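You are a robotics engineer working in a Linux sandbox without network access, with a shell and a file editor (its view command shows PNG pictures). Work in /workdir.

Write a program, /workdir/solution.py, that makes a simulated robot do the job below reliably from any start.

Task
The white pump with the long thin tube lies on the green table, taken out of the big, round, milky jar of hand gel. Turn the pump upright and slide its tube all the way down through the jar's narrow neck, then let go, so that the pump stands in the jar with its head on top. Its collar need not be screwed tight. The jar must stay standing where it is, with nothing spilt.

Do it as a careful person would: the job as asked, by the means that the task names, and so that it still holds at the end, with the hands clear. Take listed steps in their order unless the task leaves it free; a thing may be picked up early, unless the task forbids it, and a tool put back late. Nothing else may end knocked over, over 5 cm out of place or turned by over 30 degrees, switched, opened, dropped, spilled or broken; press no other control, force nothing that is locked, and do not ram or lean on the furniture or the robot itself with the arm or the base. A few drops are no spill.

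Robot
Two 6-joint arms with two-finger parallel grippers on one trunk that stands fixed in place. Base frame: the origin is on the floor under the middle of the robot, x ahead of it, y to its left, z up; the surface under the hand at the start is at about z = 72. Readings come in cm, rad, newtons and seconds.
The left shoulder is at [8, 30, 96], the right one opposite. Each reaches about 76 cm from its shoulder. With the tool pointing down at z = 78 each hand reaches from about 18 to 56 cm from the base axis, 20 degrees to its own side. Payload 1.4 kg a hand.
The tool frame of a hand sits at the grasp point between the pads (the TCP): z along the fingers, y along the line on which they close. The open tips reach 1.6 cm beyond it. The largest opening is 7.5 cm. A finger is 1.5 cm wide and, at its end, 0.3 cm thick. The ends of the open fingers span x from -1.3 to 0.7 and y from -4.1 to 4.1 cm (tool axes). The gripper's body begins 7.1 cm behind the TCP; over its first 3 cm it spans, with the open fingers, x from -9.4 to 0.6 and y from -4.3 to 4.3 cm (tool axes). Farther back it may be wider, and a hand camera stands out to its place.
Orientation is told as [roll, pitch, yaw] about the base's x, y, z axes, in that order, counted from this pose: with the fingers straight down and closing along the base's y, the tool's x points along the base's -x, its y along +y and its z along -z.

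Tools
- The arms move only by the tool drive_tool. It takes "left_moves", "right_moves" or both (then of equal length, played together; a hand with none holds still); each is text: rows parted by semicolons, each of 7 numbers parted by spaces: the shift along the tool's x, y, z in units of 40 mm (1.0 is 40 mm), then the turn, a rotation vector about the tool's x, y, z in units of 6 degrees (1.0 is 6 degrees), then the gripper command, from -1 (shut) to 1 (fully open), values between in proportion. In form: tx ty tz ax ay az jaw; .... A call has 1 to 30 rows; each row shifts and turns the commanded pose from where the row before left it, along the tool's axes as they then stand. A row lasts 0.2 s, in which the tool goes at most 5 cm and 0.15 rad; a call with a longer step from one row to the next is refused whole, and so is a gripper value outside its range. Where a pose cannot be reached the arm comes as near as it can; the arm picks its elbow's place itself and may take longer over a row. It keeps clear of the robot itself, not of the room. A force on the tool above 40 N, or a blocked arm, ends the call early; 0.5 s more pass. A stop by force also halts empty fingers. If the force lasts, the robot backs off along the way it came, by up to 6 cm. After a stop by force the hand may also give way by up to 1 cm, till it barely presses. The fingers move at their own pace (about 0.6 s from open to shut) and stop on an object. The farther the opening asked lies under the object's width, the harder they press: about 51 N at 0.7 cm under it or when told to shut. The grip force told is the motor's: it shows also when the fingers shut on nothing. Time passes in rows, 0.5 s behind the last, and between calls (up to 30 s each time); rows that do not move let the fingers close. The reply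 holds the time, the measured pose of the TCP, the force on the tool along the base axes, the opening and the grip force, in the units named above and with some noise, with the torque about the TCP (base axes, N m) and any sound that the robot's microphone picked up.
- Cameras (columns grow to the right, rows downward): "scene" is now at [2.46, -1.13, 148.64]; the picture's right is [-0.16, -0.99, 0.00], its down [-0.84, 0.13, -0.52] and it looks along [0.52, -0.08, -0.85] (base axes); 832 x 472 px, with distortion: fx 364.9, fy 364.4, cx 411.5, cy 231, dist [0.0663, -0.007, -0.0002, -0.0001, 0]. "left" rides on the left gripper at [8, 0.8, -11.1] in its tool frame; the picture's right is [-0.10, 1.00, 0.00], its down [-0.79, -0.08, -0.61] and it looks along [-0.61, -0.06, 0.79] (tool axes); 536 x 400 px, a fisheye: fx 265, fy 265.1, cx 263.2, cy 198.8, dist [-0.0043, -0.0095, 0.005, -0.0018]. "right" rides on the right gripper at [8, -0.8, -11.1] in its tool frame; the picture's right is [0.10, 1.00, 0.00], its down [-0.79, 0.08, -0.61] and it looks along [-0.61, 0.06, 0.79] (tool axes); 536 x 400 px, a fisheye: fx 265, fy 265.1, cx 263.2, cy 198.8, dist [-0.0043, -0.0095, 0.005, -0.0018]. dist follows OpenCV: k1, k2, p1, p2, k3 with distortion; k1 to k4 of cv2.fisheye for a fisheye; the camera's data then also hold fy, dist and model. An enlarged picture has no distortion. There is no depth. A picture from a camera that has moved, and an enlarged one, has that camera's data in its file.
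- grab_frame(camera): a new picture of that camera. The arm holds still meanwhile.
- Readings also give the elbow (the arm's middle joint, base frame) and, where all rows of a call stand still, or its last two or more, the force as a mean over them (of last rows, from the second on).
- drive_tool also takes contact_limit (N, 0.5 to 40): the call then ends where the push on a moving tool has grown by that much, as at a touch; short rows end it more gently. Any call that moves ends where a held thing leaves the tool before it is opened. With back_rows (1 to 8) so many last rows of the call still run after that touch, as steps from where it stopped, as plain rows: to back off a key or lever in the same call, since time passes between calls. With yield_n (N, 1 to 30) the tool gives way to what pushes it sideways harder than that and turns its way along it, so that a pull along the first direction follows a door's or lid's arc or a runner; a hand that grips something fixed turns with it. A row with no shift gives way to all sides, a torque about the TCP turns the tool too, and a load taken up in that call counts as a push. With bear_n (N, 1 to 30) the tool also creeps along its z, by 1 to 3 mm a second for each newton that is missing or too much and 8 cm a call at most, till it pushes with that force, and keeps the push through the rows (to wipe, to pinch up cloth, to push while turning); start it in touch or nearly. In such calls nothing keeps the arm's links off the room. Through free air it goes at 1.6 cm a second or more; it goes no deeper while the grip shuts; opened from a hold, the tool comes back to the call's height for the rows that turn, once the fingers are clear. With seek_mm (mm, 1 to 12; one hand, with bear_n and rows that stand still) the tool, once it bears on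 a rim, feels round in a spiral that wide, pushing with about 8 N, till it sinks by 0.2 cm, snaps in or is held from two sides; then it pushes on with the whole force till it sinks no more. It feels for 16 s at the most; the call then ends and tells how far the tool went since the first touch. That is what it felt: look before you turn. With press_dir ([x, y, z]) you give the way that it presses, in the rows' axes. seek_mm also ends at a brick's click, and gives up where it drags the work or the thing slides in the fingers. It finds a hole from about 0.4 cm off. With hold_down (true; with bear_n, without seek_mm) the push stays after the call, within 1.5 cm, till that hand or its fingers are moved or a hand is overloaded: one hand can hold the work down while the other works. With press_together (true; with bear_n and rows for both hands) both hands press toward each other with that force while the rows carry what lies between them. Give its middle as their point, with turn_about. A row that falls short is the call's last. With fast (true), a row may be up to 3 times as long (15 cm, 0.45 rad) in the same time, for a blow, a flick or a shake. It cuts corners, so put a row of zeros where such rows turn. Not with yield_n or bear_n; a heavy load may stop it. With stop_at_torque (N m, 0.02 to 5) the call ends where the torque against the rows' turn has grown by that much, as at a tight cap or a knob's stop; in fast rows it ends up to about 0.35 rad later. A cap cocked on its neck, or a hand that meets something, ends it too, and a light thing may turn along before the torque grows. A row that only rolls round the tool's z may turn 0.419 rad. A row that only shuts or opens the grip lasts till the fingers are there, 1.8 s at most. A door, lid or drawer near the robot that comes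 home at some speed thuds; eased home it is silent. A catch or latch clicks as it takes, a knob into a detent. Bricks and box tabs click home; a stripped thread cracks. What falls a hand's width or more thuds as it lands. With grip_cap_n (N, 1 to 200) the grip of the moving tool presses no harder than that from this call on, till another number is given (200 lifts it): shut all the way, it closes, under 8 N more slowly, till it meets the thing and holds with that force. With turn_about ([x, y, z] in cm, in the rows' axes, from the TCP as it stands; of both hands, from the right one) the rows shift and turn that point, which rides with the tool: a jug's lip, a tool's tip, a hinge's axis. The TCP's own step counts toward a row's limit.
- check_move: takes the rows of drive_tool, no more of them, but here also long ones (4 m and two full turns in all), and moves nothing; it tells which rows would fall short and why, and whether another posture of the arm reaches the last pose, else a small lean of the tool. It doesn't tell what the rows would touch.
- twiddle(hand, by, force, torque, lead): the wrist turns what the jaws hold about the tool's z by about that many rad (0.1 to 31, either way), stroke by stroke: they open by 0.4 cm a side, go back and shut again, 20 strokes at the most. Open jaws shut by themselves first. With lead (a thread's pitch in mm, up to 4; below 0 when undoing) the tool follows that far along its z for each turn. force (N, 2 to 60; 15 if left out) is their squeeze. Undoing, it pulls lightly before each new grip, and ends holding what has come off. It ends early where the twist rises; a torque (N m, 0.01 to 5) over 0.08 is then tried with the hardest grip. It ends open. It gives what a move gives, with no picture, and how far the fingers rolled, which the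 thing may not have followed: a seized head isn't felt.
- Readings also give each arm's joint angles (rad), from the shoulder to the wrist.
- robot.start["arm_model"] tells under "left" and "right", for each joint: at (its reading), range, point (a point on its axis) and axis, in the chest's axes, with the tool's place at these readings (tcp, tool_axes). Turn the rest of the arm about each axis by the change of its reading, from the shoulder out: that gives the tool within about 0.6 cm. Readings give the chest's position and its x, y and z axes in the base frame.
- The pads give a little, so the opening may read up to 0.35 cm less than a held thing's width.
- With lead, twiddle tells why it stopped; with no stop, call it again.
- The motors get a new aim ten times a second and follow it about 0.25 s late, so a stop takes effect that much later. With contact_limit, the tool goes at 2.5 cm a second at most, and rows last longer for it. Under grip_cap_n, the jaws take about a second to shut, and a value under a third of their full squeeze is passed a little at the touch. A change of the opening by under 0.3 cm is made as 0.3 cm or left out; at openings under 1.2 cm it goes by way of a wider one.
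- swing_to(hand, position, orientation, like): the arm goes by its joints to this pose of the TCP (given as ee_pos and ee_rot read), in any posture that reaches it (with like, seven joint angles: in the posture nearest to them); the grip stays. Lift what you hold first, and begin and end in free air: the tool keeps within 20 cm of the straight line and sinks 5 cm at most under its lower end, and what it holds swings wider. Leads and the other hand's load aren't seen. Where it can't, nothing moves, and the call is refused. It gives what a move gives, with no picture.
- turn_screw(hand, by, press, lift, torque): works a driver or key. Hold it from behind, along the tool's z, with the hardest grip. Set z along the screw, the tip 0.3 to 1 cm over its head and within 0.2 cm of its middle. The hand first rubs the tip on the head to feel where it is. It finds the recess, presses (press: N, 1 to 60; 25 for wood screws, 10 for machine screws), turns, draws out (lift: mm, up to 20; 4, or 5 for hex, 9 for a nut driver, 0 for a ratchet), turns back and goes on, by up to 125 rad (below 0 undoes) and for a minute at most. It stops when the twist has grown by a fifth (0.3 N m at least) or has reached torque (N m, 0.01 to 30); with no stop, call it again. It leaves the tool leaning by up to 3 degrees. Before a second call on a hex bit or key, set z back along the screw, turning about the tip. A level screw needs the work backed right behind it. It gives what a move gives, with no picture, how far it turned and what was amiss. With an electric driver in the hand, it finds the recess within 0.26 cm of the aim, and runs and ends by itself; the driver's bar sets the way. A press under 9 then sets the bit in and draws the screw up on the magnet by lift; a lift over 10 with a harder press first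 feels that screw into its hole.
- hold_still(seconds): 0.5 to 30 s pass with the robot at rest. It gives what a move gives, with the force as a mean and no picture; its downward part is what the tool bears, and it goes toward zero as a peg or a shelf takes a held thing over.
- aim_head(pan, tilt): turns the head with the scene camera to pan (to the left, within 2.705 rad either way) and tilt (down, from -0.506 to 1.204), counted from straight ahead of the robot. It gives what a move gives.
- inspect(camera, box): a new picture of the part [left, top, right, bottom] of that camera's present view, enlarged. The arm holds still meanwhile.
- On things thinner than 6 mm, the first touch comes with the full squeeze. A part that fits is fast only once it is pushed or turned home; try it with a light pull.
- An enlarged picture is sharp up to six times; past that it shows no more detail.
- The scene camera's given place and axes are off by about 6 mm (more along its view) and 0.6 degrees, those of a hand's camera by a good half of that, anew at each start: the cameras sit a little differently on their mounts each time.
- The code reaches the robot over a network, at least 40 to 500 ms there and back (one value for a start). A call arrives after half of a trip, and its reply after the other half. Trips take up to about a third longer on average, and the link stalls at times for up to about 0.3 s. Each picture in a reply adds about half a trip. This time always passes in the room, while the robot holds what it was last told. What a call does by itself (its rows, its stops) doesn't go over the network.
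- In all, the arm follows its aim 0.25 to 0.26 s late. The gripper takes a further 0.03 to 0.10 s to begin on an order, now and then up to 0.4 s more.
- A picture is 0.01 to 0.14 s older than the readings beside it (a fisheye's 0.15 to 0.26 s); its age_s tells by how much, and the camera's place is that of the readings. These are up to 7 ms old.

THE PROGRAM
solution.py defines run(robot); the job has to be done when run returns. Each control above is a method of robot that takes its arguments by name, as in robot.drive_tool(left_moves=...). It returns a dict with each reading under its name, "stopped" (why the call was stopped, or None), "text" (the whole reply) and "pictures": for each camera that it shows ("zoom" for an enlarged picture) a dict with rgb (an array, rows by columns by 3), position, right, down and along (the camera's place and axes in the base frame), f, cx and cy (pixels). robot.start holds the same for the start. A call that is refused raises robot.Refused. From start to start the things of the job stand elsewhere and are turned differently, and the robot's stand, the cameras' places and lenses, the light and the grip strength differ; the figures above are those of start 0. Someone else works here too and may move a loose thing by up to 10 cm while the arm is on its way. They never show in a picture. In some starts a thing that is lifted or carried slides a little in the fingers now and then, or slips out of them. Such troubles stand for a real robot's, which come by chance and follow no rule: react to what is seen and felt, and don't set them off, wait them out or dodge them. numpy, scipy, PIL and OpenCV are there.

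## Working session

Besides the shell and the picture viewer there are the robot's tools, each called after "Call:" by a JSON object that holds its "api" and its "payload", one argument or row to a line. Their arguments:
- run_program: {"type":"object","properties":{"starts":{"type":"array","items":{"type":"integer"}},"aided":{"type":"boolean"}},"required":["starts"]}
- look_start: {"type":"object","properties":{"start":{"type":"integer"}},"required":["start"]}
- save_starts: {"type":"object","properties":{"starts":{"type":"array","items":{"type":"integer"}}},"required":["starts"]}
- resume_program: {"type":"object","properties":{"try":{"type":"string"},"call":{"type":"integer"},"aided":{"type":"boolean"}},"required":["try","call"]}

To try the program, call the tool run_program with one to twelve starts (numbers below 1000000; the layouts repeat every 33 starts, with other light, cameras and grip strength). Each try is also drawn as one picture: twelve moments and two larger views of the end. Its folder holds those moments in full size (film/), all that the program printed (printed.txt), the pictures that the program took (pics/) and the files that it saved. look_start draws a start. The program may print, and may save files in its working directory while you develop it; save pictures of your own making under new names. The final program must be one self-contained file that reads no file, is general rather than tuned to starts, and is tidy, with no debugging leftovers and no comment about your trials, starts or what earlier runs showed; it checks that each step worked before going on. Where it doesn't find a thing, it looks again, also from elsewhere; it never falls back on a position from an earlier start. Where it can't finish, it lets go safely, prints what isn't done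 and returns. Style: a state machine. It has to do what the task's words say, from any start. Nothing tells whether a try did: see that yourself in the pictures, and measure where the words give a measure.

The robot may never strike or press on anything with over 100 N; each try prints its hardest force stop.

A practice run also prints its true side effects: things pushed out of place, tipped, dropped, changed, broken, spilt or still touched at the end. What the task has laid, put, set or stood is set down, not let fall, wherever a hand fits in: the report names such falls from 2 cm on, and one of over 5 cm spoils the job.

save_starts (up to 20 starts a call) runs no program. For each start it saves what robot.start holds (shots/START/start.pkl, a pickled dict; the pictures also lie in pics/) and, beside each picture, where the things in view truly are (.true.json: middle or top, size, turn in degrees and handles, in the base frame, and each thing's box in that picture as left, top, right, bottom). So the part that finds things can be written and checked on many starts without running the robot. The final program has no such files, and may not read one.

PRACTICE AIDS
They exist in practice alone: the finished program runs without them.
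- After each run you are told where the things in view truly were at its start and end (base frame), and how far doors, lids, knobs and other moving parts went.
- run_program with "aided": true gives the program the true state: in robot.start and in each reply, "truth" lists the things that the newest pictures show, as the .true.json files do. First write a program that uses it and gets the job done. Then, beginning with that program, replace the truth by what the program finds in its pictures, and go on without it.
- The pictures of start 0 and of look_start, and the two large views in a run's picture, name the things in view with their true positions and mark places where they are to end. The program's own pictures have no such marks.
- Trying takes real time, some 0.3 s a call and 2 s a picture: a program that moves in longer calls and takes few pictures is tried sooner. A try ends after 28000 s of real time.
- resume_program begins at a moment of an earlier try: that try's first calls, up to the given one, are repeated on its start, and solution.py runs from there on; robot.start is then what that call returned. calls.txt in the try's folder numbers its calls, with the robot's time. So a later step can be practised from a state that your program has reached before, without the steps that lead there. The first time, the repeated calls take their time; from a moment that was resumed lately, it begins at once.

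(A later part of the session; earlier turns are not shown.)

View /workdir/w/out.png

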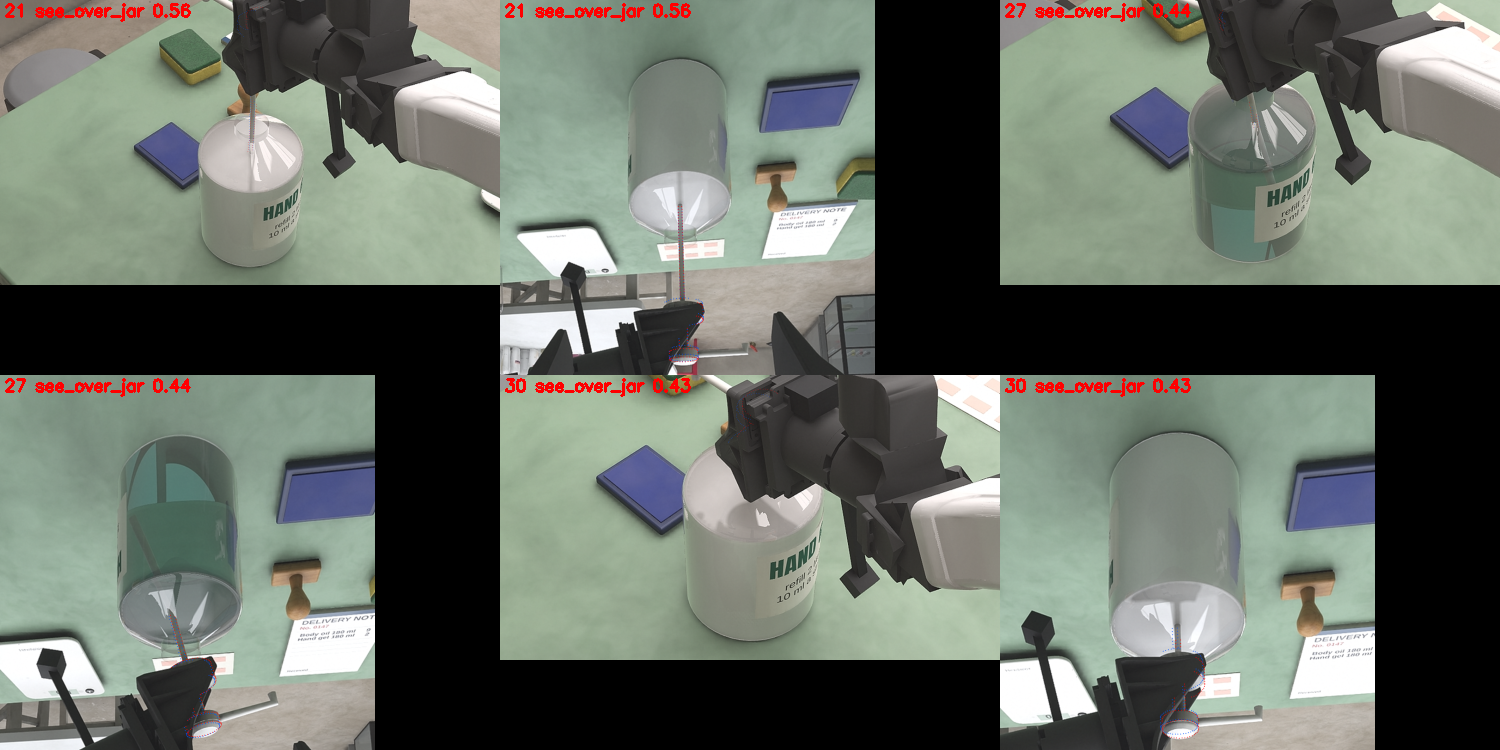

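```bash
cd /workdir && wc -l src/*.py && cat mk.sh && cat src/a_geom.py src/b_arm.py src/c_view.py
```

```text
  100 src/a_geom.py
  131 src/b_arm.py
  239 src/c_view.py
  167 src/d_survey.py
  216 src/e_plan.py
  127 src/f_rig.py
  499 src/g_job.py
   63 src/z_debug.py
 1542 total
#!/bin/bash
cd /workdir
if [ "$1" = final ]; then cat src/[a-y]_*.py > solution.py; else cat src/[a-z]_*.py > solution.py; fi
python3 -c "import ast;ast.parse(open('solution.py').read())"; wc -l solution.py; date
"""Puts the pump back into the jar of hand gel.

The left hand takes the lying pump by its tube and holds it up; the right hand takes it by the collar and
lowers it through the neck, watched by the head camera and the left hand's camera. The arms' readings are
only roughly true, so every approach goes by outlines fitted to pictures.
"""

import collections
import contextlib
import copy
import itertools

import cv2
import numpy as np
from scipy import ndimage
from scipy.spatial import ConvexHull
from scipy.spatial.transform import Rotation

# ---------------------------------------------------------------- geometry (cm, rad)

UP = np.array([0.0, 0.0, 1.0])
HOME = np.diag([-1.0, 1.0, -1.0])
TABLE_Z = 72.0
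rad = np.radians
norm = np.linalg.norm
inv = np.linalg.inv


def unit(v):
    v = np.asarray(v, float)
    return v / np.maximum(norm(v, axis=-1, keepdims=True), 1e-9)


def turn(vector):
    return cv2.Rodrigues(np.asarray(vector, float))[0]


def turn_vector(R):
    return Rotation.from_matrix(R).as_rotvec()


def turn_onto(a, b):
    """The least rotation that takes direction a to direction b."""
    c = np.cross(a, b)
    return turn(unit(c) * np.arctan2(norm(c), a @ b))


def pose(R, p):
    T = np.eye(4)
    T[:3, :3], T[:3, 3] = R, p
    return T


def shifted(T, d):
    return pose(T[:3, :3], T[:3, 3] + d)


def turned(T, R, pivot):
    return pose(R @ T[:3, :3], pivot + R @ (T[:3, 3] - pivot))


def backed(T, distance):
    return shifted(T, -distance * T[:3, 2])


def apply(T, points):
    return np.asarray(points, float) @ T[:3, :3].T + T[:3, 3]


def axis_pose(point, axis):
    """Pose of a round body: its z runs along the axis."""
    return pose(turn_onto(UP, unit(axis)), point)


def heading(angle):
    return np.array([np.cos(angle), np.sin(angle), 0.0])


def bearing(v):
    return np.arctan2(v[1], v[0])


def angle_between(a, b):
    return np.arccos(np.clip(unit(a) @ unit(b), -1, 1))


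def wrap(angle):
    return (angle + np.pi) % (2 * np.pi) - np.pi


def facing(azimuth, dip):
    """Tool axes with the fingers toward azimuth, dip below level, and the camera underneath."""
    return turn(UP * azimuth) @ turn([0, dip - np.pi / 2, 0]) @ HOME


def straight(A, B, step=2.0, swing=0.1):
    w, d = turn_vector(A[:3, :3].T @ B[:3, :3]), B[:3, 3] - A[:3, 3]
    n = int(max(1, np.ceil(norm(d) / step), np.ceil(norm(w) / swing)))
    return [pose(A[:3, :3] @ turn(w * k / n), A[:3, 3] + d * k / n) for k in range(1, n + 1)]


# ---------------------------------------------------------------- shapes of the things and of the arms

# Cylinders (radius, from, to) along the pump's axis, counted from the collar's top toward the head.
TUBE_TIP, COLLAR_RIM = -19.0, -1.6
PUMP = [(0.23, TUBE_TIP, -0.3), (2.34, COLLAR_RIM, 0.0), (0.49, 0.0, 3.6), (1.62, 3.6, 4.55)]
PUMP_BALLS = np.array([[0, 0, -0.8, 2.6], [0, 0, 4, 2.0]] + [[0, 0, z, 0.8] for z in np.linspace(TUBE_TIP, -4, 7)])
COLLAR_GRIP = -0.6

# The gel in the jar, counted from the jar's foot; the clear shoulder and neck above it hardly show.
GEL = [(6.22, 0.3, 15.1)]
JAR_RADIUS, NECK_TOP, SEATED = 6.4, 20.0, 20.6

UPPER_ARM, FOREARM, ELBOW_OFFSET = 26.4, np.hypot(24.5, 6.0), np.arctan2(6.0, 24.5)
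WRIST_LINK, WRIST_TO_TOOL = 7.4, np.array([4.4, 0.0, 16.63])
JOINT_LOW = np.array([-2.5, -1.535, ELBOW_OFFSET, -1.535, -1.535, -2.059])
JOINT_HIGH = np.array([2.5, 2.059, 3.054, 1.535, 1.535, 2.059])
OPEN_GAP = 7.5


def arm_base(side):
    return np.array([6.0, 30.0 * side, 96.0])


def joints_for(side, T):
    """Base yaw, shoulder, elbow, wrist pitch, wrist yaw and roll for a tool pose; None out of reach."""
    x, z = T[:3, 0], T[:3, 2]
    wrist = apply(T, -WRIST_TO_TOOL) - arm_base(side)
    yaw = bearing(wrist)
    out, left = heading(yaw), heading(yaw + np.pi / 2)
    pitch = np.arctan2(-z[2], z @ out)
    r, h = wrist @ out - 2 - WRIST_LINK * np.cos(pitch), wrist[2] + WRIST_LINK * np.sin(pitch)
    d = np.hypot(r, h)
    if not 5 < d < UPPER_ARM + FOREARM:
        return None
    shoulder = np.arctan2(r, h) - np.arccos((UPPER_ARM ** 2 + d * d - FOREARM ** 2) / (2 * UPPER_ARM * d))
    elbow = np.arccos((d * d - UPPER_ARM ** 2 - FOREARM ** 2) / (2 * UPPER_ARM * FOREARM)) + ELBOW_OFFSET
    under = -np.sin(pitch) * out - np.cos(pitch) * UP
    return np.array([yaw, shoulder, elbow, pitch - shoulder - elbow + np.pi / 2,
                     np.arcsin(np.clip(z @ left, -1, 1)), np.arctan2(-under @ T[:3, 1], under @ x)])


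def skeleton(side, q):
    """The tool pose and the places of shoulder, elbow, wrist pitch joint and wrist."""
    out = heading(q[0])

    def dipped(angle):
        return np.cos(angle) * out - np.sin(angle) * UP

    pitch = q[1] + q[2] + q[3] - np.pi / 2
    chain = np.cumsum([arm_base(side) + 2 * out, UPPER_ARM * dipped(q[1] - np.pi / 2),
                       FOREARM * dipped(q[1] + q[2] - np.pi / 2 - ELBOW_OFFSET), WRIST_LINK * dipped(pitch)], 0)
    R = facing(q[0], pitch) @ turn([-q[4], 0, 0]) @ turn([0, 0, q[5]])
    return pose(R, chain[3] + R @ WRIST_TO_TOOL), chain


def slack(side, *poses):
    """How far the joints stay from their ends at all these poses; 15 cm of spare reach count as one rad."""
    least = np.inf
    for T in poses:
        q = joints_for(side, T)
        if q is None:
            return -1.0
        spare = (UPPER_ARM + FOREARM) * (1 - np.cos((q[2] - ELBOW_OFFSET) / 2))
        least = min(least, (q - JOINT_LOW).min(), (JOINT_HIGH - q).min(), spare / 15)
    return least


def joint_path(side, A, B, step=3.0, swing=0.12):
    """Tool poses on the way from A to B when all joints turn evenly."""
    qa, qb = joints_for(side, A), joints_for(side, B)
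    if qa is None or qb is None:
        return straight(A, B, step, swing)
    poses = [skeleton(side, qa + (qb - qa) * k)[0] for k in np.linspace(0, 1, 9)]
    need = max(max(norm(a[:3, 3] - b[:3, 3]) / step, norm(turn_vector(a[:3, :3].T @ b[:3, :3])) / swing)
               for a, b in zip(poses, poses[1:]))
    return [skeleton(side, qa + (qb - qa) * k)[0] for k in np.linspace(0, 1, int(8 * need) + 2)[1:]]


def placed(T, balls):
    return np.c_[apply(T, balls[:, :3]), balls[:, 3]]


def finger_balls(gap):
    return np.array([[x, s * (gap / 2 + y), z, r] for s in (-1, 1) for x, y, z, r in
                     ((-0.3, 0.2, 0.7, 1.0), (-0.9, 0.5, -2.2, 1.8), (-1.5, 0.6, -5.8, 2.3), (-5.5, 0.6, -6.2, 2.3))])


def arm_balls(side, T, gap=OPEN_GAP):
    """Balls (x, y, z, radius) that cover fingers, hand, camera, wrist and forearm, in that order."""
    hand = np.array([[-1.8, 2.4, -9, 2.7], [-1.8, -2.4, -9, 2.7], [-7, 2.4, -9, 2.9], [-7, -2.4, -9, 2.9],
                     [-4.4, 0, -13, 3.6], [-4.4, 0, -17, 4.0], [8.4, 0.8 * side, -11.8, 2.1], [3.5, 0, -12.5, 1.6]])
    balls = placed(T, np.vstack([finger_balls(gap), hand]))
    q = joints_for(side, T)
    if q is None:
        return balls
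    _, elbow, pitch_joint, wrist = skeleton(side, q)[1]
    links = [(wrist + pitch_joint) / 2] + [pitch_joint + k * (elbow - pitch_joint) for k in np.linspace(0, 1, 6)]
    return np.vstack([balls, np.c_[links, np.full(len(links), 4.5)]])


def hand_hulls(T, gap):
    """Plane equations of the convex parts of a hand, to tell what they hide."""
    parts = [[(x, y, z) for x in (-9.4, 1.0) for y in (-5.0, 5.0) for z in (-7.1, -10.5)],
             [(x, y, z) for x in (-7.8, -1.0) for y in (-3.4, 3.4) for z in (-10.5, -22.0)]]
    for s in (-1, 1):
        inner = s * (gap / 2 + 0.03)
        parts.append([(x, inner + s * y, 1.7) for x in (-0.9, 0.7) for y in (0, 0.4)]
                     + [(x, inner + s * y, -7.1) for x in (-8.0, 0.8) for y in (0, 2.2)])
    return [ConvexHull(apply(T, part)).equations for part in parts]


def forearm_hulls(side, T):
    """The same for wrist and forearm."""
    q = joints_for(side, T)
    if q is None:
        return []
    _, elbow, pitch_joint, wrist = skeleton(side, q)[1]
    corners = 4.5 * unit(list(itertools.product((-1, 1), repeat=3)) + list(np.eye(3)) + list(-np.eye(3)))
    return [ConvexHull(np.vstack([pitch_joint + corners, end + corners])).equations for end in (elbow, wrist)]


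def gel_hull(jar):
    radius, low, high = GEL[0]
    ring = [radius * heading(a) + h * UP for a in np.arange(12) * np.pi / 6 for h in (low, high)]
    return ConvexHull(apply(jar, ring)).equations


def ball_distance(a, b):
    return (norm(a[:, None, :3] - b[None, :, :3], axis=2) - a[:, None, 3] - b[None, :, 3]).min()


# ---------------------------------------------------------------- pictures and outline fitting

class Camera:
    """A camera's pose and lens."""

    def __init__(self, picture):
        self.height, self.width = picture["rgb"].shape[:2]
        axes = np.array([picture[k] for k in ("right", "down", "along")], float).T
        self.T = pose(Rotation.from_matrix(axes).as_matrix(), picture["position"])
        self.f = np.array([picture["f"], picture.get("fy", picture["f"])], float)
        self.centre = np.array([picture["cx"], picture["cy"]], float)
        self.model, self.dist = picture.get("model"), picture.get("dist")

    @property
    def eye(self):
        return self.T[:3, 3]

    def moved(self, motion):
        other = copy.copy(self)
        other.T = motion @ self.T
        return other

    def project(self, points):
        c = (np.asarray(points, float) - self.eye) @ self.T[:3, :3]
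        if self.model == "fisheye":
            r = np.maximum(norm(c[..., :2], axis=-1, keepdims=True), 1e-9)
            t = np.arctan2(r, c[..., 2:])
            xy = c[..., :2] / r * t * (1 + sum(k * np.minimum(t, 1.3) ** (2 * i + 2) for i, k in enumerate(self.dist)))
        else:
            xy = c[..., :2] / np.maximum(c[..., 2:], 1e-3)
            if self.dist is not None:
                r2 = np.minimum((xy ** 2).sum(-1, keepdims=True), 3.0)
                xy = xy * (1 + self.dist[0] * r2 + self.dist[1] * r2 ** 2)
        return xy * self.f + self.centre

    def inside(self, uv, border=2):
        return ((uv >= border) & (uv < np.array([self.width, self.height]) - 1 - border)).all(-1)

    def pixels_per_cm(self, point):
        d = np.asarray(point) - self.eye
        return self.f[0] / (norm(d) if self.model == "fisheye" else max(d @ self.T[:3, 2], 1.0))


class View(Camera):
    """One picture with its colour edges; hulls are the convex bodies that may hide what is sought."""

    def __init__(self, picture, hulls=()):
        super().__init__(picture)
        self.rgb = np.asarray(picture["rgb"], np.float32)
        self.hulls = list(hulls)
        r, g, b = cv2.split(cv2.GaussianBlur(self.rgb, (0, 0), 0.9))
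        self.green = (g - (r + b) / 2) / (r + g + b + 15)
        self.light = (r + g + b) / 3
        channels = np.dstack([self.light, 1.5 * (g - (r + b) / 2), 0.5 * (r - b)])
        gx = cv2.Scharr(channels, -1, 1, 0, scale=1 / 32)
        gy = cv2.Scharr(channels, -1, 0, 1, scale=1 / 32)
        self.tensor = np.dstack([(gx * gx).sum(2), (gx * gy).sum(2), (gy * gy).sum(2)])
        self.grain = max(0.5, float(np.sqrt(np.percentile(self.tensor[..., 0] + self.tensor[..., 2], 35))))
        self.maps = {}

    def sample(self, image, uv):
        flat = np.clip(uv, -9, 9999).astype(np.float32).reshape(-1, uv.shape[-2], 2)
        out = cv2.remap(image, flat, None, cv2.INTER_LINEAR, borderValue=0)
        return out.reshape(uv.shape[:-1] + image.shape[2:])

    def edge_strength(self, tensor, nx, ny):
        """Colour gradient across a line with normal (nx, ny), less the gradient along it."""
        xx, xy, yy = tensor[..., 0], tensor[..., 1], tensor[..., 2]
        across = np.maximum(xx * nx * nx + 2 * xy * nx * ny + yy * ny * ny, 0)
        return np.maximum(np.sqrt(across) - 1.5 * np.sqrt(np.maximum(xx + yy - across, 0)), 0)

    def belief(self, strength):
        return strength ** 2 / (strength ** 2 + (2.0 * self.grain) ** 2)

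    def edge_map(self, direction, width):
        """Belief in an edge of one of 16 directions, spread over width pixels."""
        if (direction, width) not in self.maps:
            a = direction * np.pi / 16
            belief = self.belief(self.edge_strength(self.tensor, np.cos(a), np.sin(a))).astype(np.float32)
            self.maps[direction, width] = cv2.GaussianBlur(cv2.dilate(belief, np.ones((width, width))), (0, 0), width / 3)
        return self.maps[direction, width]


def behind_hull(points, eye, planes):
    """Which points a convex body hides from the eye."""
    height = points @ planes[:, :3].T + planes[:, 3]
    rate = (eye - points) @ planes[:, :3].T
    cross = -height / np.where(np.abs(rate) < 1e-9, 1e-9, rate)
    enter = np.maximum(np.where(rate < 0, cross, -np.inf).max(1), 0)
    return enter < np.minimum(np.where(rate >= 0, cross, np.inf).min(1), 1)


def behind_drum(points, eye, radius, low, high):
    """Which points an upright cylinder about the origin hides from the eye."""
    d = eye - points
    a, b = (d[:, :2] ** 2).sum(1) + 1e-9, (points[:, :2] * d[:, :2]).sum(1)
    square = b * b - a * ((points[:, :2] ** 2).sum(1) - radius ** 2)
    root = np.sqrt(np.maximum(square, 0))
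    ends = (np.array([[low], [high]]) - points[:, 2]) / np.where(np.abs(d[:, 2]) < 1e-9, 1e-9, d[:, 2])
    enter = np.maximum(np.maximum((-b - root) / a, ends.min(0)), 0)
    return (square > 0) & (enter < np.minimum(np.minimum((-b + root) / a, ends.max(0)), 1))


def outline(view, drums, T, spacing=4.0):
    """Visible outline of a stack of cylinders: points, pixels, pixel normals and the cylinder of each."""
    eye = apply(inv(T), view.eye)
    points, tangents, parts = [], [], []
    for part, (radius, low, high) in enumerate(drums):
        step = max(spacing / view.pixels_per_cm(apply(T, [0, 0, (low + high) / 2])), 0.12)
        grazing = np.arccos(min(radius / norm(eye[:2]), 1.0))
        run = (high - low) * max(np.sin(angle_between(eye - UP * (low + high) / 2, UP)), 0.3)
        n = max(int(run / step), 1)
        for side in (-grazing, grazing):
            points.append(radius * heading(bearing(eye) + side) + np.outer(low + (np.arange(n) + 0.5) / n * (high - low), UP))
            tangents.append(np.tile(UP, (n, 1)))
        n = max(int(2 * np.pi * radius / step), 8)
        around = (np.arange(n) + 0.5) / n * 2 * np.pi - np.pi
        for level, face_shows in ((low, eye[2] < low), (high, eye[2] > high)):
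            a = bearing(eye) + around[face_shows | (np.abs(around) < grazing)]
            points.append(np.c_[radius * np.cos(a), radius * np.sin(a), level + 0 * a])
            tangents.append(np.c_[-np.sin(a), np.cos(a), 0 * a])
        parts += [part] * (sum(map(len, points)) - len(parts))
    points, tangents, parts = np.vstack(points), np.vstack(tangents), np.array(parts)
    seen = np.ones(len(points), bool)
    for part, drum in enumerate(drums):
        seen &= (parts == part) | ~behind_drum(points, eye, *drum)
    points, tangents = apply(T, points), tangents @ T[:3, :3].T
    for planes in view.hulls:
        seen &= ~behind_hull(points, view.eye, planes)
    uv = view.project(points)
    along = unit(view.project(points + 0.01 * tangents) - uv)
    seen &= view.inside(uv)
    return points[seen], uv[seen], along[seen, ::-1] * [1, -1], parts[seen]


def nearest_edges(view, uv, normals, reach):
    """For each outline point the offset to the likeliest edge along its normal, and the belief in it."""
    steps = np.arange(-np.ceil(2.5 * reach + 1), np.ceil(2.5 * reach + 1) + 0.1, 0.5)
    tensor = view.sample(view.tensor, uv[:, None] + steps[:, None] * normals[:, None])
    s = view.edge_strength(tensor, normals[:, :1], normals[:, 1:])
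    before, here, after = s[:, :-2], s[:, 1:-1], s[:, 2:]
    place = steps[1:-1] + 0.25 * np.clip((before - after) / np.minimum(before - 2 * here + after, -1e-6), -1, 1)
    belief = view.belief(here) * (here / (here.max(1, keepdims=True) + 1e-6)) ** 0.25
    belief *= ((here >= before) & (here > after)) * np.exp(-0.5 * (place / reach) ** 2)
    rows, best = np.arange(len(uv)), belief.argmax(1)
    return place[rows, best], belief[rows, best]


def agreement(views, drums, T):
    """The mean belief in edges on the visible outline, from 0 to 1."""
    beliefs = [np.zeros(10)]
    for view in views:
        _, uv, normals, _ = outline(view, drums, T)
        if len(uv):
            beliefs.append(nearest_edges(view, uv, normals, 1.3)[1])
    return float(np.concatenate(beliefs).mean())


def refine(views, drums, start, expected, pivot, spread, reaches=(3, 3, 2, 2, 1.5, 1.5, 1.2, 1.2)):
    """Pulls the outline onto the edges of all views.

    spread holds the standard deviations of the shift and of the turn about pivot from the expected pose.
    """
    T, stiffness = start, np.diag(1 / np.asarray(spread, float) ** 2)
    anchor = apply(inv(expected), pivot)
    for reach in reaches:
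        centre = apply(T, anchor)
        H = stiffness.copy()
        g = -stiffness @ np.r_[centre - pivot, turn_vector(T[:3, :3] @ expected[:3, :3].T)]
        for view in views:
            points, uv, normals, parts = outline(view, drums, T)
            if len(points) < 10:
                continue
            offset, belief = nearest_edges(view, uv, normals, reach)
            pull = np.stack([((view.project(points + 0.01 * e) - uv) * normals).sum(1) / 0.01 for e in np.eye(3)], 1)
            J = np.c_[pull, np.cross(points - centre, pull), offset]
            weight = belief / (1.5 * reach) ** 2
            # Shading changes how wide the thin tube looks, so its width is left free.
            outward = unit(apply(inv(T), points) * [1, 1, 0]) @ T[:3, :3].T
            swell = (pull * outward).sum(1) * (np.array(drums)[parts, 0] < 0.3)
            coupling = J.T @ (swell * weight)
            normal = J.T @ (J * weight[:, None]) - np.outer(coupling, coupling) / (swell ** 2 @ weight + 0.08 ** -2)
            H += normal[:6, :6]
            g += normal[:6, 6]
        step = np.linalg.solve(H, g)
        T = shifted(turned(T, turn(step[3:]), centre), step[:3])
    return T


def match_map(view, drums, T, distance):
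    """How well the outline matches when slid over the picture, with the pixel shift per cm of travel."""
    points, uv, normals, _ = outline(view, drums, T, spacing=7.0)
    middle = points.mean(0) if len(points) else T[:3, 3]
    scale = view.pixels_per_cm(middle)
    span, loose = int(min(distance * scale, 150)) + 1, int(np.clip(0.12 * scale, 1, 3)) * 2 + 1
    total = np.zeros((2 * span + 1, 2 * span + 1), np.float32)
    directions = np.round(np.arctan2(normals[:, 1], normals[:, 0]) * 16 / np.pi).astype(int) % 16
    for (u, v), direction in zip(np.round(uv).astype(int), directions):
        u0, v0 = max(u - span, 0), max(v - span, 0)
        patch = view.edge_map(direction, loose)[v0:v + span + 1, u0:u + span + 1]
        total[v0 - v + span:v0 - v + span + patch.shape[0], u0 - u + span:u0 - u + span + patch.shape[1]] += patch
    rates = (view.project(middle + 0.1 * np.eye(3)) - view.project(middle)).T / 0.1
    return total, len(points), rates


def best_shift(views, drums, T, distance):
    """The shift of the body, up to about distance, that matches all views best: (match, pose)."""
    maps = [match_map(view, drums, T, distance) for view in views]
    total, _, rates = max(maps, key=lambda m: m[1])
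    span = len(total) // 2
    peaks = np.flatnonzero(total == cv2.dilate(total, np.ones((5, 5))))
    rows, columns = np.unravel_index(peaks[np.argsort(-total.ravel()[peaks])[:12]], total.shape)
    shifts = np.c_[columns - span, rows - span] @ np.linalg.pinv(rates).T
    if len(views) > 1:
        ray = unit(np.cross(rates[0], rates[1]))
        shifts = (shifts[:, None] + np.arange(-distance, distance, 0.07)[:, None] * ray).reshape(-1, 3)
    score = sum(ndimage.map_coordinates(m, (shifts @ r.T + len(m) // 2).T[::-1], order=1) for m, _, r in maps)
    score = score / (sum(m[1] for m in maps) + 10) - 0.03 * (norm(shifts, axis=1) / distance) ** 2
    return float(score.max()), shifted(T, shifts[score.argmax()])


def locate(views, drums, expected, pivot, spread, distance, lean, lean_step=3.0):
    """Searches within distance cm and lean degrees of the expected pose; gives the pose and its agreement."""
    steps = np.arange(-int(lean / lean_step), int(lean / lean_step) + 1) * lean_step
    middle = apply(expected, [0, 0, (drums[0][1] + drums[-1][2]) / 2])
    ray = unit(middle - views[0].eye)
    near = len(views) == 1 and norm(middle - views[0].eye) < 20 * distance
    trials = []
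    for a, b in ((a, b) for a in steps for b in steps if np.hypot(a, b) <= lean + 0.5):
        T = turned(expected, turn(expected[:3, :2] @ rad([a, b])), middle)
        for depth in (-0.5, 0, 0.5) if near else (0,):
            score, found = best_shift(views, drums, shifted(T, depth * distance * ray), distance)
            trials.append((score - 0.02 * (a * a + b * b) / (lean * lean + 1), found))
    trials.sort(key=lambda trial: -trial[0])
    fits = [refine(views, drums, T, expected, pivot, spread) for T in [T for _, T in trials[:5]] + [expected]]
    scores = [agreement(views, drums, T) for T in fits]
    return fits[int(np.argmax(scores))], max(scores)
```

```bash
cd /workdir && cat src/d_survey.py src/e_plan.py
```

```text
# ---------------------------------------------------------------- finding things on the table

AREA_LOW, AREA_HIGH = np.array([20.0, -60.0]), np.array([104.0, 56.0])
TALLEST, CLEAR_TALLEST = 28, 16


def plane_grid(cell, z):
    x, y = (np.arange(low, high, cell) for low, high in zip(AREA_LOW, AREA_HIGH))
    return np.stack(np.broadcast_arrays(x[:, None], y[None], z), -1)


def table_colour(view):
    """How much each pixel has the green of the table top, from 0 to 1."""
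    uv = view.project(plane_grid(2.0, TABLE_Z))
    green, light = (view.sample(image, uv)[view.inside(uv)] for image in (view.green, view.light))
    if len(green) < 50:
        return np.zeros_like(view.green)
    top = green > 0.7 * np.percentile(green, 85)
    level = max(np.median(green[top]), 0.02)
    lit = view.light > 0.45 * np.median(light[top])
    return (np.clip((view.green / level - 0.35) / 0.4, 0, 1) * lit).astype(np.float32)


def table_top(view, colour):
    """Which cells of the 1 cm grid lie on the table."""
    green = view.sample(colour, view.project(plane_grid(1.0, TABLE_Z))) > 0.5
    labels, count = ndimage.label(ndimage.binary_opening(green, iterations=2))
    top = np.zeros(green.shape, np.uint8)
    if count:
        sizes = np.bincount(labels.ravel())[1:]
        cells = np.argwhere(np.isin(labels, 1 + np.flatnonzero(sizes > 0.15 * sizes.max())))
        cv2.fillConvexPoly(top, cv2.convexHull(cells[:, ::-1].astype(np.int32)), 1)
    return top > 0


def peaks_of(score, width, count):
    cells = np.argwhere((score == ndimage.maximum_filter(score, width)) & (score > 0))
    return cells[np.argsort(-score[tuple(cells.T)])[:count]]


def find_jar(view):
    """The pose of the round column on the table that looks most like the jar, and its agreement."""
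    colour = table_colour(view)
    feet = plane_grid(1.0, TABLE_Z)
    ahead = unit((feet - view.eye) * [1, 1, 0])
    beside = np.cross(UP, ahead)
    radius, low, high = GEL[0]
    maps = np.array([view.edge_map(direction, 3) for direction in range(16)])
    marks = [(side * beside, h, UP) for side in (-1, 1) for h in np.linspace(low + 1, high - 1, 7)]
    for a in np.arange(24) * np.pi / 12:
        outward, along = np.cos(a) * ahead + np.sin(a) * beside, np.cos(a) * beside - np.sin(a) * ahead
        marks += [(outward, h, along) for h in ((low, high) if np.cos(a) < -0.1 else (high,))]
    score = np.zeros(feet.shape[:2])
    for outward, h, along in marks:
        point = feet + radius * outward + h * UP
        uv = view.project(point)
        run = view.project(point + 0.1 * along) - uv
        direction = np.round(np.arctan2(-run[..., 0], run[..., 1]) * 16 / np.pi).astype(int) % 16
        u, v = np.clip(np.round(uv), 0, [view.width - 1, view.height - 1]).astype(int).transpose(2, 0, 1)
        score += maps[direction, v, u] * view.inside(uv)
    pale = 1 - view.sample(cv2.blur(colour, (15, 15)), view.project(feet + high * UP))
    score *= pale * table_top(view, colour)
    found = [locate([view], GEL, pose(np.eye(3), foot), foot, (3, 3, 0.5, 0.008, 0.008, 0.001), 2.0, 0)
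             for foot in feet[tuple(peaks_of(score, 5, 8).T)]]
    return max(found, key=lambda f: f[1], default=(None, 0.0))


def lying_pose(collar, azimuth, head_down):
    """The pump on the table: on its collar, and on its head or else on the tip of its tube."""
    rise = rad(-10.0 if head_down else 6.5)
    return axis_pose([collar[0], collar[1], TABLE_Z + 2.35], np.cos(rise) * heading(azimuth) + np.sin(rise) * UP)


def pump_candidates(view):
    """Likely places of the lying pump, best first, as (collar, azimuth): pale thin lines that end in a blob."""
    cell, level = 0.25, TABLE_Z + 2.6
    colour = table_colour(view)
    grid = plane_grid(cell, level)
    uv = view.project(grid)
    near = cv2.resize(ndimage.binary_dilation(table_top(view, colour), iterations=4).astype(np.uint8), grid.shape[1::-1])
    pale = view.sample(np.log(view.rgb[..., 0] + view.rgb[..., 2] + 20), uv)
    blob = cv2.blur(view.sample(1 - colour, uv) * np.clip(1 + 2 * (pale - np.median(pale[near > 0])), 0, 1), (13, 13)) * near
    size = int(np.hypot(*pale.shape))
    found = []
    for degrees in np.arange(0, 180, 1.5):
        M = cv2.getRotationMatrix2D((pale.shape[1] / 2, pale.shape[0] / 2), degrees, 1)
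        M[:, 2] += (size - np.array(pale.shape[::-1])) / 2
        lines = cv2.blur(cv2.warpAffine(pale, M, (size, size)), (7, 1))
        ridge = lines - np.maximum(np.roll(lines, 3, 0), np.roll(lines, -3, 0))
        ridge = cv2.blur(np.clip(ridge, -0.03, 0.15), (62, 1))
        blobs = cv2.warpAffine(blob, M, (size, size))
        back = cv2.invertAffineTransform(M)
        for sign in (-1, 1):
            score = np.roll(ridge, sign * 40, 1) * blobs
            for _ in range(3):
                _, best, _, (u, v) = cv2.minMaxLoc(score)
                score[max(v - 16, 0):v + 16, max(u - 24, 0):u + 24] = 0
                found.append((best, AREA_LOW + cell * (back @ [u - 10 * sign, v, 1])[::-1], bearing(sign * back[::-1, 0])))
    kept = []
    for score, collar, azimuth in sorted(found, key=lambda f: -f[0]):
        if score > 0.015 and all(norm(collar - c) > 5 or abs(wrap(azimuth - a)) > 0.5 for c, a in kept):
            kept.append((collar, azimuth))
    return kept[:4]


def covered(view, balls):
    mask = np.zeros((view.height, view.width), np.uint8)
    for ball in balls:
        if (ball[:3] - view.eye) @ view.T[:3, 2] > 5:
            cv2.circle(mask, view.project(ball[:3]).astype(int).tolist(), int(ball[3] * view.pixels_per_cm(ball[:3])), 1, -1)
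    return mask


def around(cells, distance):
    """The columns of the grid within distance of these cells."""
    return (cells.any() & (ndimage.distance_transform_edt(~cells) <= distance))[..., None]


class Room:
    """What the arms have to keep clear of: the table, the jar and the clutter.

    Clutter may stand on each 1 cm cell as high as the table is hidden above it. Tall things may overhang,
    and clear ones show only in part.
    """

    def __init__(self, view, known_balls):
        colour = table_colour(view)
        top = table_top(view, colour)
        free = cv2.erode(np.maximum(colour, covered(view, known_balls)), np.ones((3, 3)))
        levels = np.arange(60)
        hidden = np.zeros(top.shape + levels.shape, bool)
        for h in range(TALLEST):
            uv = view.project(plane_grid(1.0, TABLE_Z + h + 1))
            hidden[..., h] = (view.sample(free, uv) < 0.5) & view.inside(uv)
        heights = np.logical_and.accumulate(hidden, 2).sum(2) * ndimage.binary_erosion(top, border_value=1)
        heights = ndimage.grey_opening(heights, size=(2, 2))
        solid = (levels < heights[..., None]) | (hidden & around(heights > 20, 5.5) & (levels > 18))
        glass = around(heights > 3, 3.0) & (levels < CLEAR_TALLEST)
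        self.fields = [ndimage.distance_transform_edt(~cells) if cells.any() else np.full(cells.shape, 50.0)
                       for cells in (solid, solid | glass)]
        self.edge_distance = ndimage.distance_transform_edt(np.pad(top, 1))[1:-1, 1:-1]

    def from_clutter(self, balls, with_glass=False):
        field = self.fields[with_glass]
        cells = balls[:, :3] - np.r_[AREA_LOW, TABLE_Z]
        beyond = norm(cells - np.clip(cells, 0, np.array(field.shape) - 1), axis=1)
        return (np.hypot(ndimage.map_coordinates(field, cells.T, order=1, mode="nearest"), beyond) - balls[:, 3]).min()

    def from_edge(self, points):
        """How far in from the table's edge these points lie."""
        return ndimage.map_coordinates(self.edge_distance, (points[:, :2] - AREA_LOW).T, order=1).min()

    @staticmethod
    def from_table(balls):
        return (balls[:, 2] - TABLE_Z - balls[:, 3]).min()

    @staticmethod
    def from_jar(balls, jar):
        r, h = norm(balls[:, :2] - jar[:2, 3], axis=1), balls[:, 2] - TABLE_Z
        body = np.hypot(np.maximum(r - JAR_RADIUS, 0), np.maximum(h - 16.5, 0))
        neck = np.hypot(np.maximum(r - 3.0, 0), np.maximum(h - NECK_TOP, 0))
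        return (np.minimum(body, neck) - balls[:, 3]).min()

    def clearance(self, balls, jar):
        return min(self.from_clutter(balls), self.from_table(balls), self.from_jar(balls, jar))


# ---------------------------------------------------------------- choosing poses

LEFT, RIGHT = 1, -1
PICK_GAP, COLLAR_GAP = 4.5, 4.7
LOOK_FROM, BACK_OFF = 10.0, 7.0
HOVER = NECK_TOP - TUBE_TIP + 3.0
HOOK_TILT = rad(13)


def best_of(scored):
    """The option with the highest score among (score, option) pairs; None if there is none."""
    return max(scored, key=lambda pair: pair[0], default=(0, None))[1]


def ease(joint_slack, clearance):
    """Scores a pose by its room at the joints and around the arm."""
    return min(joint_slack, 0.35) / 0.35 + 2 * min(clearance, 6.0) / 6.0 + min(clearance - 2.5, 0)


def parked(side):
    return pose(facing(0, rad(35)), [40, 40 * side, 119])


def lookout(side):
    """From where the hand's camera looks down over the table."""
    return pose(facing(-side * rad(40), rad(60)), [54, 30 * side, 105])


def untried(T, tried):
    return all(norm(T[:3, 3] - other[:3, 3]) > 7 for other in tried[-3:])


def raised(side, T, height):
    """A pose at that height above T, tipped up and drawn back no more than the arm needs."""
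    out = unit((T[:3, 3] - arm_base(side)) * [1, 1, 0])
    for back, tip in sorted(itertools.product(range(0, 25, 4), range(0, 61, 10)), key=lambda o: 4 * o[0] + o[1]):
        above = pose(turn(np.cross(out, UP) * rad(tip)) @ T[:3, :3], [*(T[:2, 3] - back * out[:2]), max(height, T[2, 3])])
        if slack(side, above) > 0.12:
            return above
    return T


def tube_grasp(pump, place, lean, spin, depth, flipped):
    """The tool pose on the lying pump's tube; the hand's camera is on the tip's side unless flipped."""
    axis = pump[:3, 2]
    x = axis if flipped else -axis
    y = unit(np.cross(x, UP))
    R = turn(-x * spin) @ np.array([x, y, np.cross(x, y)]).T @ turn([0, -lean, 0])
    return backed(pose(R, apply(pump, [0, 0, place])), -depth)


def look_pose(grasp, flipped):
    """From where the hand's camera has the whole pump in sight."""
    return shifted(backed(grasp, LOOK_FROM), 7.0 * flipped * grasp[:3, 0])


def plan_pick(side, pump, room, jar, flipped=False, step=5):
    """The best (place, lean, spin, depth, flipped) for taking the lying pump by its tube."""
    corners = [(x, y * (PICK_GAP / 2 + 0.35), 1.6) for x in (-1.3, 0.7) for y in (-1, 1)]
    scored = []
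    for place, lean, spin in itertools.product((-8.5, -11, -13.5), rad(range(-10, 46, step)), rad(range(-40, 41, step))):
        grasp = tube_grasp(pump, place, lean, spin, 0, flipped)
        depth = min(0.4, (apply(grasp, corners)[:, 2].min() - TABLE_Z - 0.4) / -grasp[2, 2])
        if depth < -0.8 or slack(side, grasp) < 0.1:
            continue
        grasp = backed(grasp, -depth)
        poses = grasp, look_pose(grasp, flipped), shifted(grasp, 4 * UP)
        joint_slack = slack(side, *poses)
        if joint_slack < 0.1:
            continue
        low, high = arm_balls(side, grasp, PICK_GAP), arm_balls(side, poses[1])
        clearance = min(room.from_jar(np.vstack([low, high]), jar), room.from_clutter(low) + 2.5,
                        room.from_clutter(high) + 1, room.from_table(low[8:]) + 1.5)
        cost = 0.7 * abs(lean) + 0.7 * abs(spin) + 0.04 * abs(place + 10) + 0.8 * (0.4 - depth)
        if clearance > 1:
            scored.append((ease(joint_slack, clearance) - cost, (place, lean, spin, depth, flipped)))
    return best_of(scored)


def plan_lay(side, held, room, jar):
    """A tool pose that lays the held pump on a free spot, if possible where the left hand can pick it up well."""
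    scored = []
    for collar, azimuth in itertools.product(plane_grid(6.0, TABLE_Z).reshape(-1, 3), rad(range(0, 360, 20))):
        pump = lying_pose(collar, azimuth, True)
        balls = placed(pump, PUMP_BALLS)
        free = min(room.from_edge(balls) - 4, room.from_clutter(balls, True), room.from_jar(balls, jar) - 3)
        if free < 1:
            continue
        rolls = [pump @ pose(turn(UP * roll), 0) @ inv(held) for roll in rad(range(0, 360, 15))]
        for T in (T for T in rolls if T[2, 2] < -0.4 and abs(T[2, 1]) < 0.4):
            joint_slack = slack(side, T, shifted(T, 6 * UP))
            if joint_slack > 0.1:
                balls = arm_balls(side, T)
                clearance = min(free, room.from_clutter(balls, True), room.from_jar(balls, jar))
                handy = slack(LEFT, tube_grasp(pump, -11, rad(10), 0, 0, False))
                scored.append((ease(joint_slack, clearance) + 3 * np.clip(handy, 0, 0.35) - abs(T[2, 1]), T))
    return best_of(scored)


def collar_hold(dip):
    """The pump's pose in a hand that holds its collar with the fingers dip below level."""
    return inv(backed(pose(facing(0, dip), COLLAR_GRIP * UP), 0.3))


def collar_grasp(take, hold, pump, most_turn):
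    """The tool pose on the pump's collar, turned from take toward the pump's axis by most_turn at the most."""
    w = turn_vector(turn_onto(take[:3, :3] @ hold[:3, 2], pump[:3, 2]))
    R = turn(unit(w) * min(norm(w), most_turn)) @ take[:3, :3]
    return pose(R, pump[:3, 3] - R @ hold[:3, 3])


def holding(held, top, axis, azimuth):
    """The tool pose that puts the held pump's collar at top and its axis along axis, the fingers toward azimuth."""
    R = turn_onto(held[:3, 2], UP)
    R = turn_onto(UP, axis) @ turn(UP * (azimuth + np.pi / 2 - bearing(R[:, 1]))) @ R
    return pose(R, top - R @ held[:3, 3])


def leaning(tilt, way):
    return np.cos(tilt) * UP + np.sin(tilt) * heading(way)


def over_jar(held, jar, azimuth, height):
    return holding(held, jar[:3, 3] + height * UP, UP, azimuth)


def at_neck(held, jar, azimuth, way, offset, height, tilt):
    """The tool pose with the collar's rim that high over the neck, shifted and tilted toward way."""
    rim = jar[:3, 3] + offset * heading(way) + (NECK_TOP + height) * UP
    return holding(held, rim - COLLAR_RIM * leaning(tilt, way), leaning(tilt, way), azimuth)


def plan_insertion(holds, room, jar, eye):
    """The best (hold, azimuth) for the right hand to lower the pump with, coming from aside of the eye."""
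    scored = []
    for held, aside in itertools.product(holds, rad(range(30, 126, 5))):
        azimuth = bearing(jar[:3, 3] - eye) + aside
        poses = [over_jar(held, jar, azimuth, h) for h in (SEATED - 0.5, SEATED + 9, HOVER)]
        poses.append(backed(poses[0], BACK_OFF - 2))
        joint_slack = slack(RIGHT, *poses)
        if joint_slack < 0.01:
            continue
        balls = np.vstack([arm_balls(RIGHT, T) for T in poses[::3]])
        clearance = min(room.from_clutter(balls, True) + 1, room.from_jar(balls[8:16], jar) + 3)
        dip = -np.arcsin(poses[0][2, 2])
        cost = 0.8 * abs(dip - rad(18)) - 0.9 * min(aside, 1.1) - 6 * min(joint_slack, 0.2)
        scored.append((ease(joint_slack, clearance) - cost, (held, azimuth)))
    return best_of(scored)


def plan_hook(held, room, jar, azimuth):
    """Toward where the collar is best tilted to hook it over the neck."""
    scored = []
    for aside in rad(range(-135, 181, 45)):
        poses = [at_neck(held, jar, azimuth, azimuth + aside, 0.6, height, HOOK_TILT) for height in (2, -0.5)]
        clearance = room.from_clutter(arm_balls(RIGHT, poses[1]), True) + 1
        scored.append((ease(2 * slack(RIGHT, *poses), clearance) - 0.2 * abs(aside), azimuth + aside))
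    return best_of(scored)


def plan_handover(held, hold, room, jar, tried):
    """Poses of the left hand, which has the pump as held, and of the right hand, which is to take it as hold."""
    offers = []
    for top in itertools.product((46, 51, 56), (-6, 0, 6, 12), (106, 111, 116)):
        inland = min(room.from_edge(np.array([top])), 15) / 15
        for azimuth, tilt in itertools.product(rad(range(-85, -10, 15)), rad((-12, 0, 12, 24, 40, 56))):
            give = holding(held, np.array(top, float), leaning(tilt, azimuth), azimuth)
            joint_slack = slack(LEFT, give, backed(give, BACK_OFF))
            if joint_slack > 0.12:
                balls = np.vstack([arm_balls(LEFT, give, 0.5), placed(give @ held, PUMP_BALLS)])
                score = ease(joint_slack, room.clearance(balls, jar) - 4) + inland - 0.8 * abs(tilt) - 0.02 * top[2]
                offers.append((score + 0.5 * untried(give, tried), give, azimuth))
    scored = []
    for score, give, toward in sorted(offers, key=lambda offer: -offer[0])[:160]:
        pump, giver = give @ held, arm_balls(LEFT, give)
        for azimuth in rad(range(20, 101, 10)):
            take = holding(hold, pump[:3, 3], pump[:3, 2], azimuth)
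            joint_slack = slack(RIGHT, take, backed(take, LOOK_FROM)) - 0.15
            if joint_slack > 0.05:
                balls = arm_balls(RIGHT, take)
                clearance = min(room.clearance(np.vstack([balls, arm_balls(RIGHT, backed(take, LOOK_FROM))]), jar) - 3,
                                ball_distance(balls, giver) + 2)
                scored.append((score + ease(joint_slack, clearance) - 0.4 * abs(azimuth - toward - rad(120)), (give, take)))
    return best_of(scored)


def jar_marks(jar, height=NECK_TOP):
    """Points that frame the jar and what stands over it up to that height."""
    ring = [JAR_RADIUS * heading(a) + h * UP for a in np.arange(8) * np.pi / 4 for h in (0, 15)]
    return apply(jar, ring + [height * UP])


def plan_watch(mount, room, jar, eye, others, tried):
    """The left hand's pose for watching the neck from the side; mount is its camera in the tool's frame."""
    neck, marks = jar[:3, 3] + NECK_TOP * UP, jar_marks(jar, SEATED + 6)
    own_hand = hand_hulls(np.eye(4), OPEN_GAP)
    sight = np.c_[np.linspace(eye, neck, 25), np.full(25, 8.0)]
    scored = []
    for azimuth, distance, height, below in itertools.product(rad(range(-110, -29, 10)), range(26, 60, 6),
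                                                              range(104, 129, 6), rad((14, 20, 26))):
        spot = np.r_[(neck - distance * heading(azimuth))[:2], height]
        slope = np.arctan2(height - neck[2], distance)
        R = facing(azimuth, slope + below)
        T = pose(R, spot - R @ mount.eye)
        joint_slack = slack(LEFT, T)
        if joint_slack < 0.1:
            continue
        local, balls = apply(inv(T), marks), arm_balls(LEFT, T)
        shown = mount.inside(mount.project(local), 15) & ~np.any([behind_hull(local, mount.eye, h) for h in own_hand], 0)
        clearance = min(room.clearance(balls, jar), ball_distance(balls, others) - 6, ball_distance(balls, sight) + 3)
        across = abs(np.sin(azimuth - bearing(neck - eye)))
        scored.append((ease(joint_slack + 0.15, clearance) + 4 * shown.mean() + 3 * across
                       + 2.5 * min(slope, 0.65) - 0.025 * distance + untried(T, tried), T))
    return best_of(scored)
```

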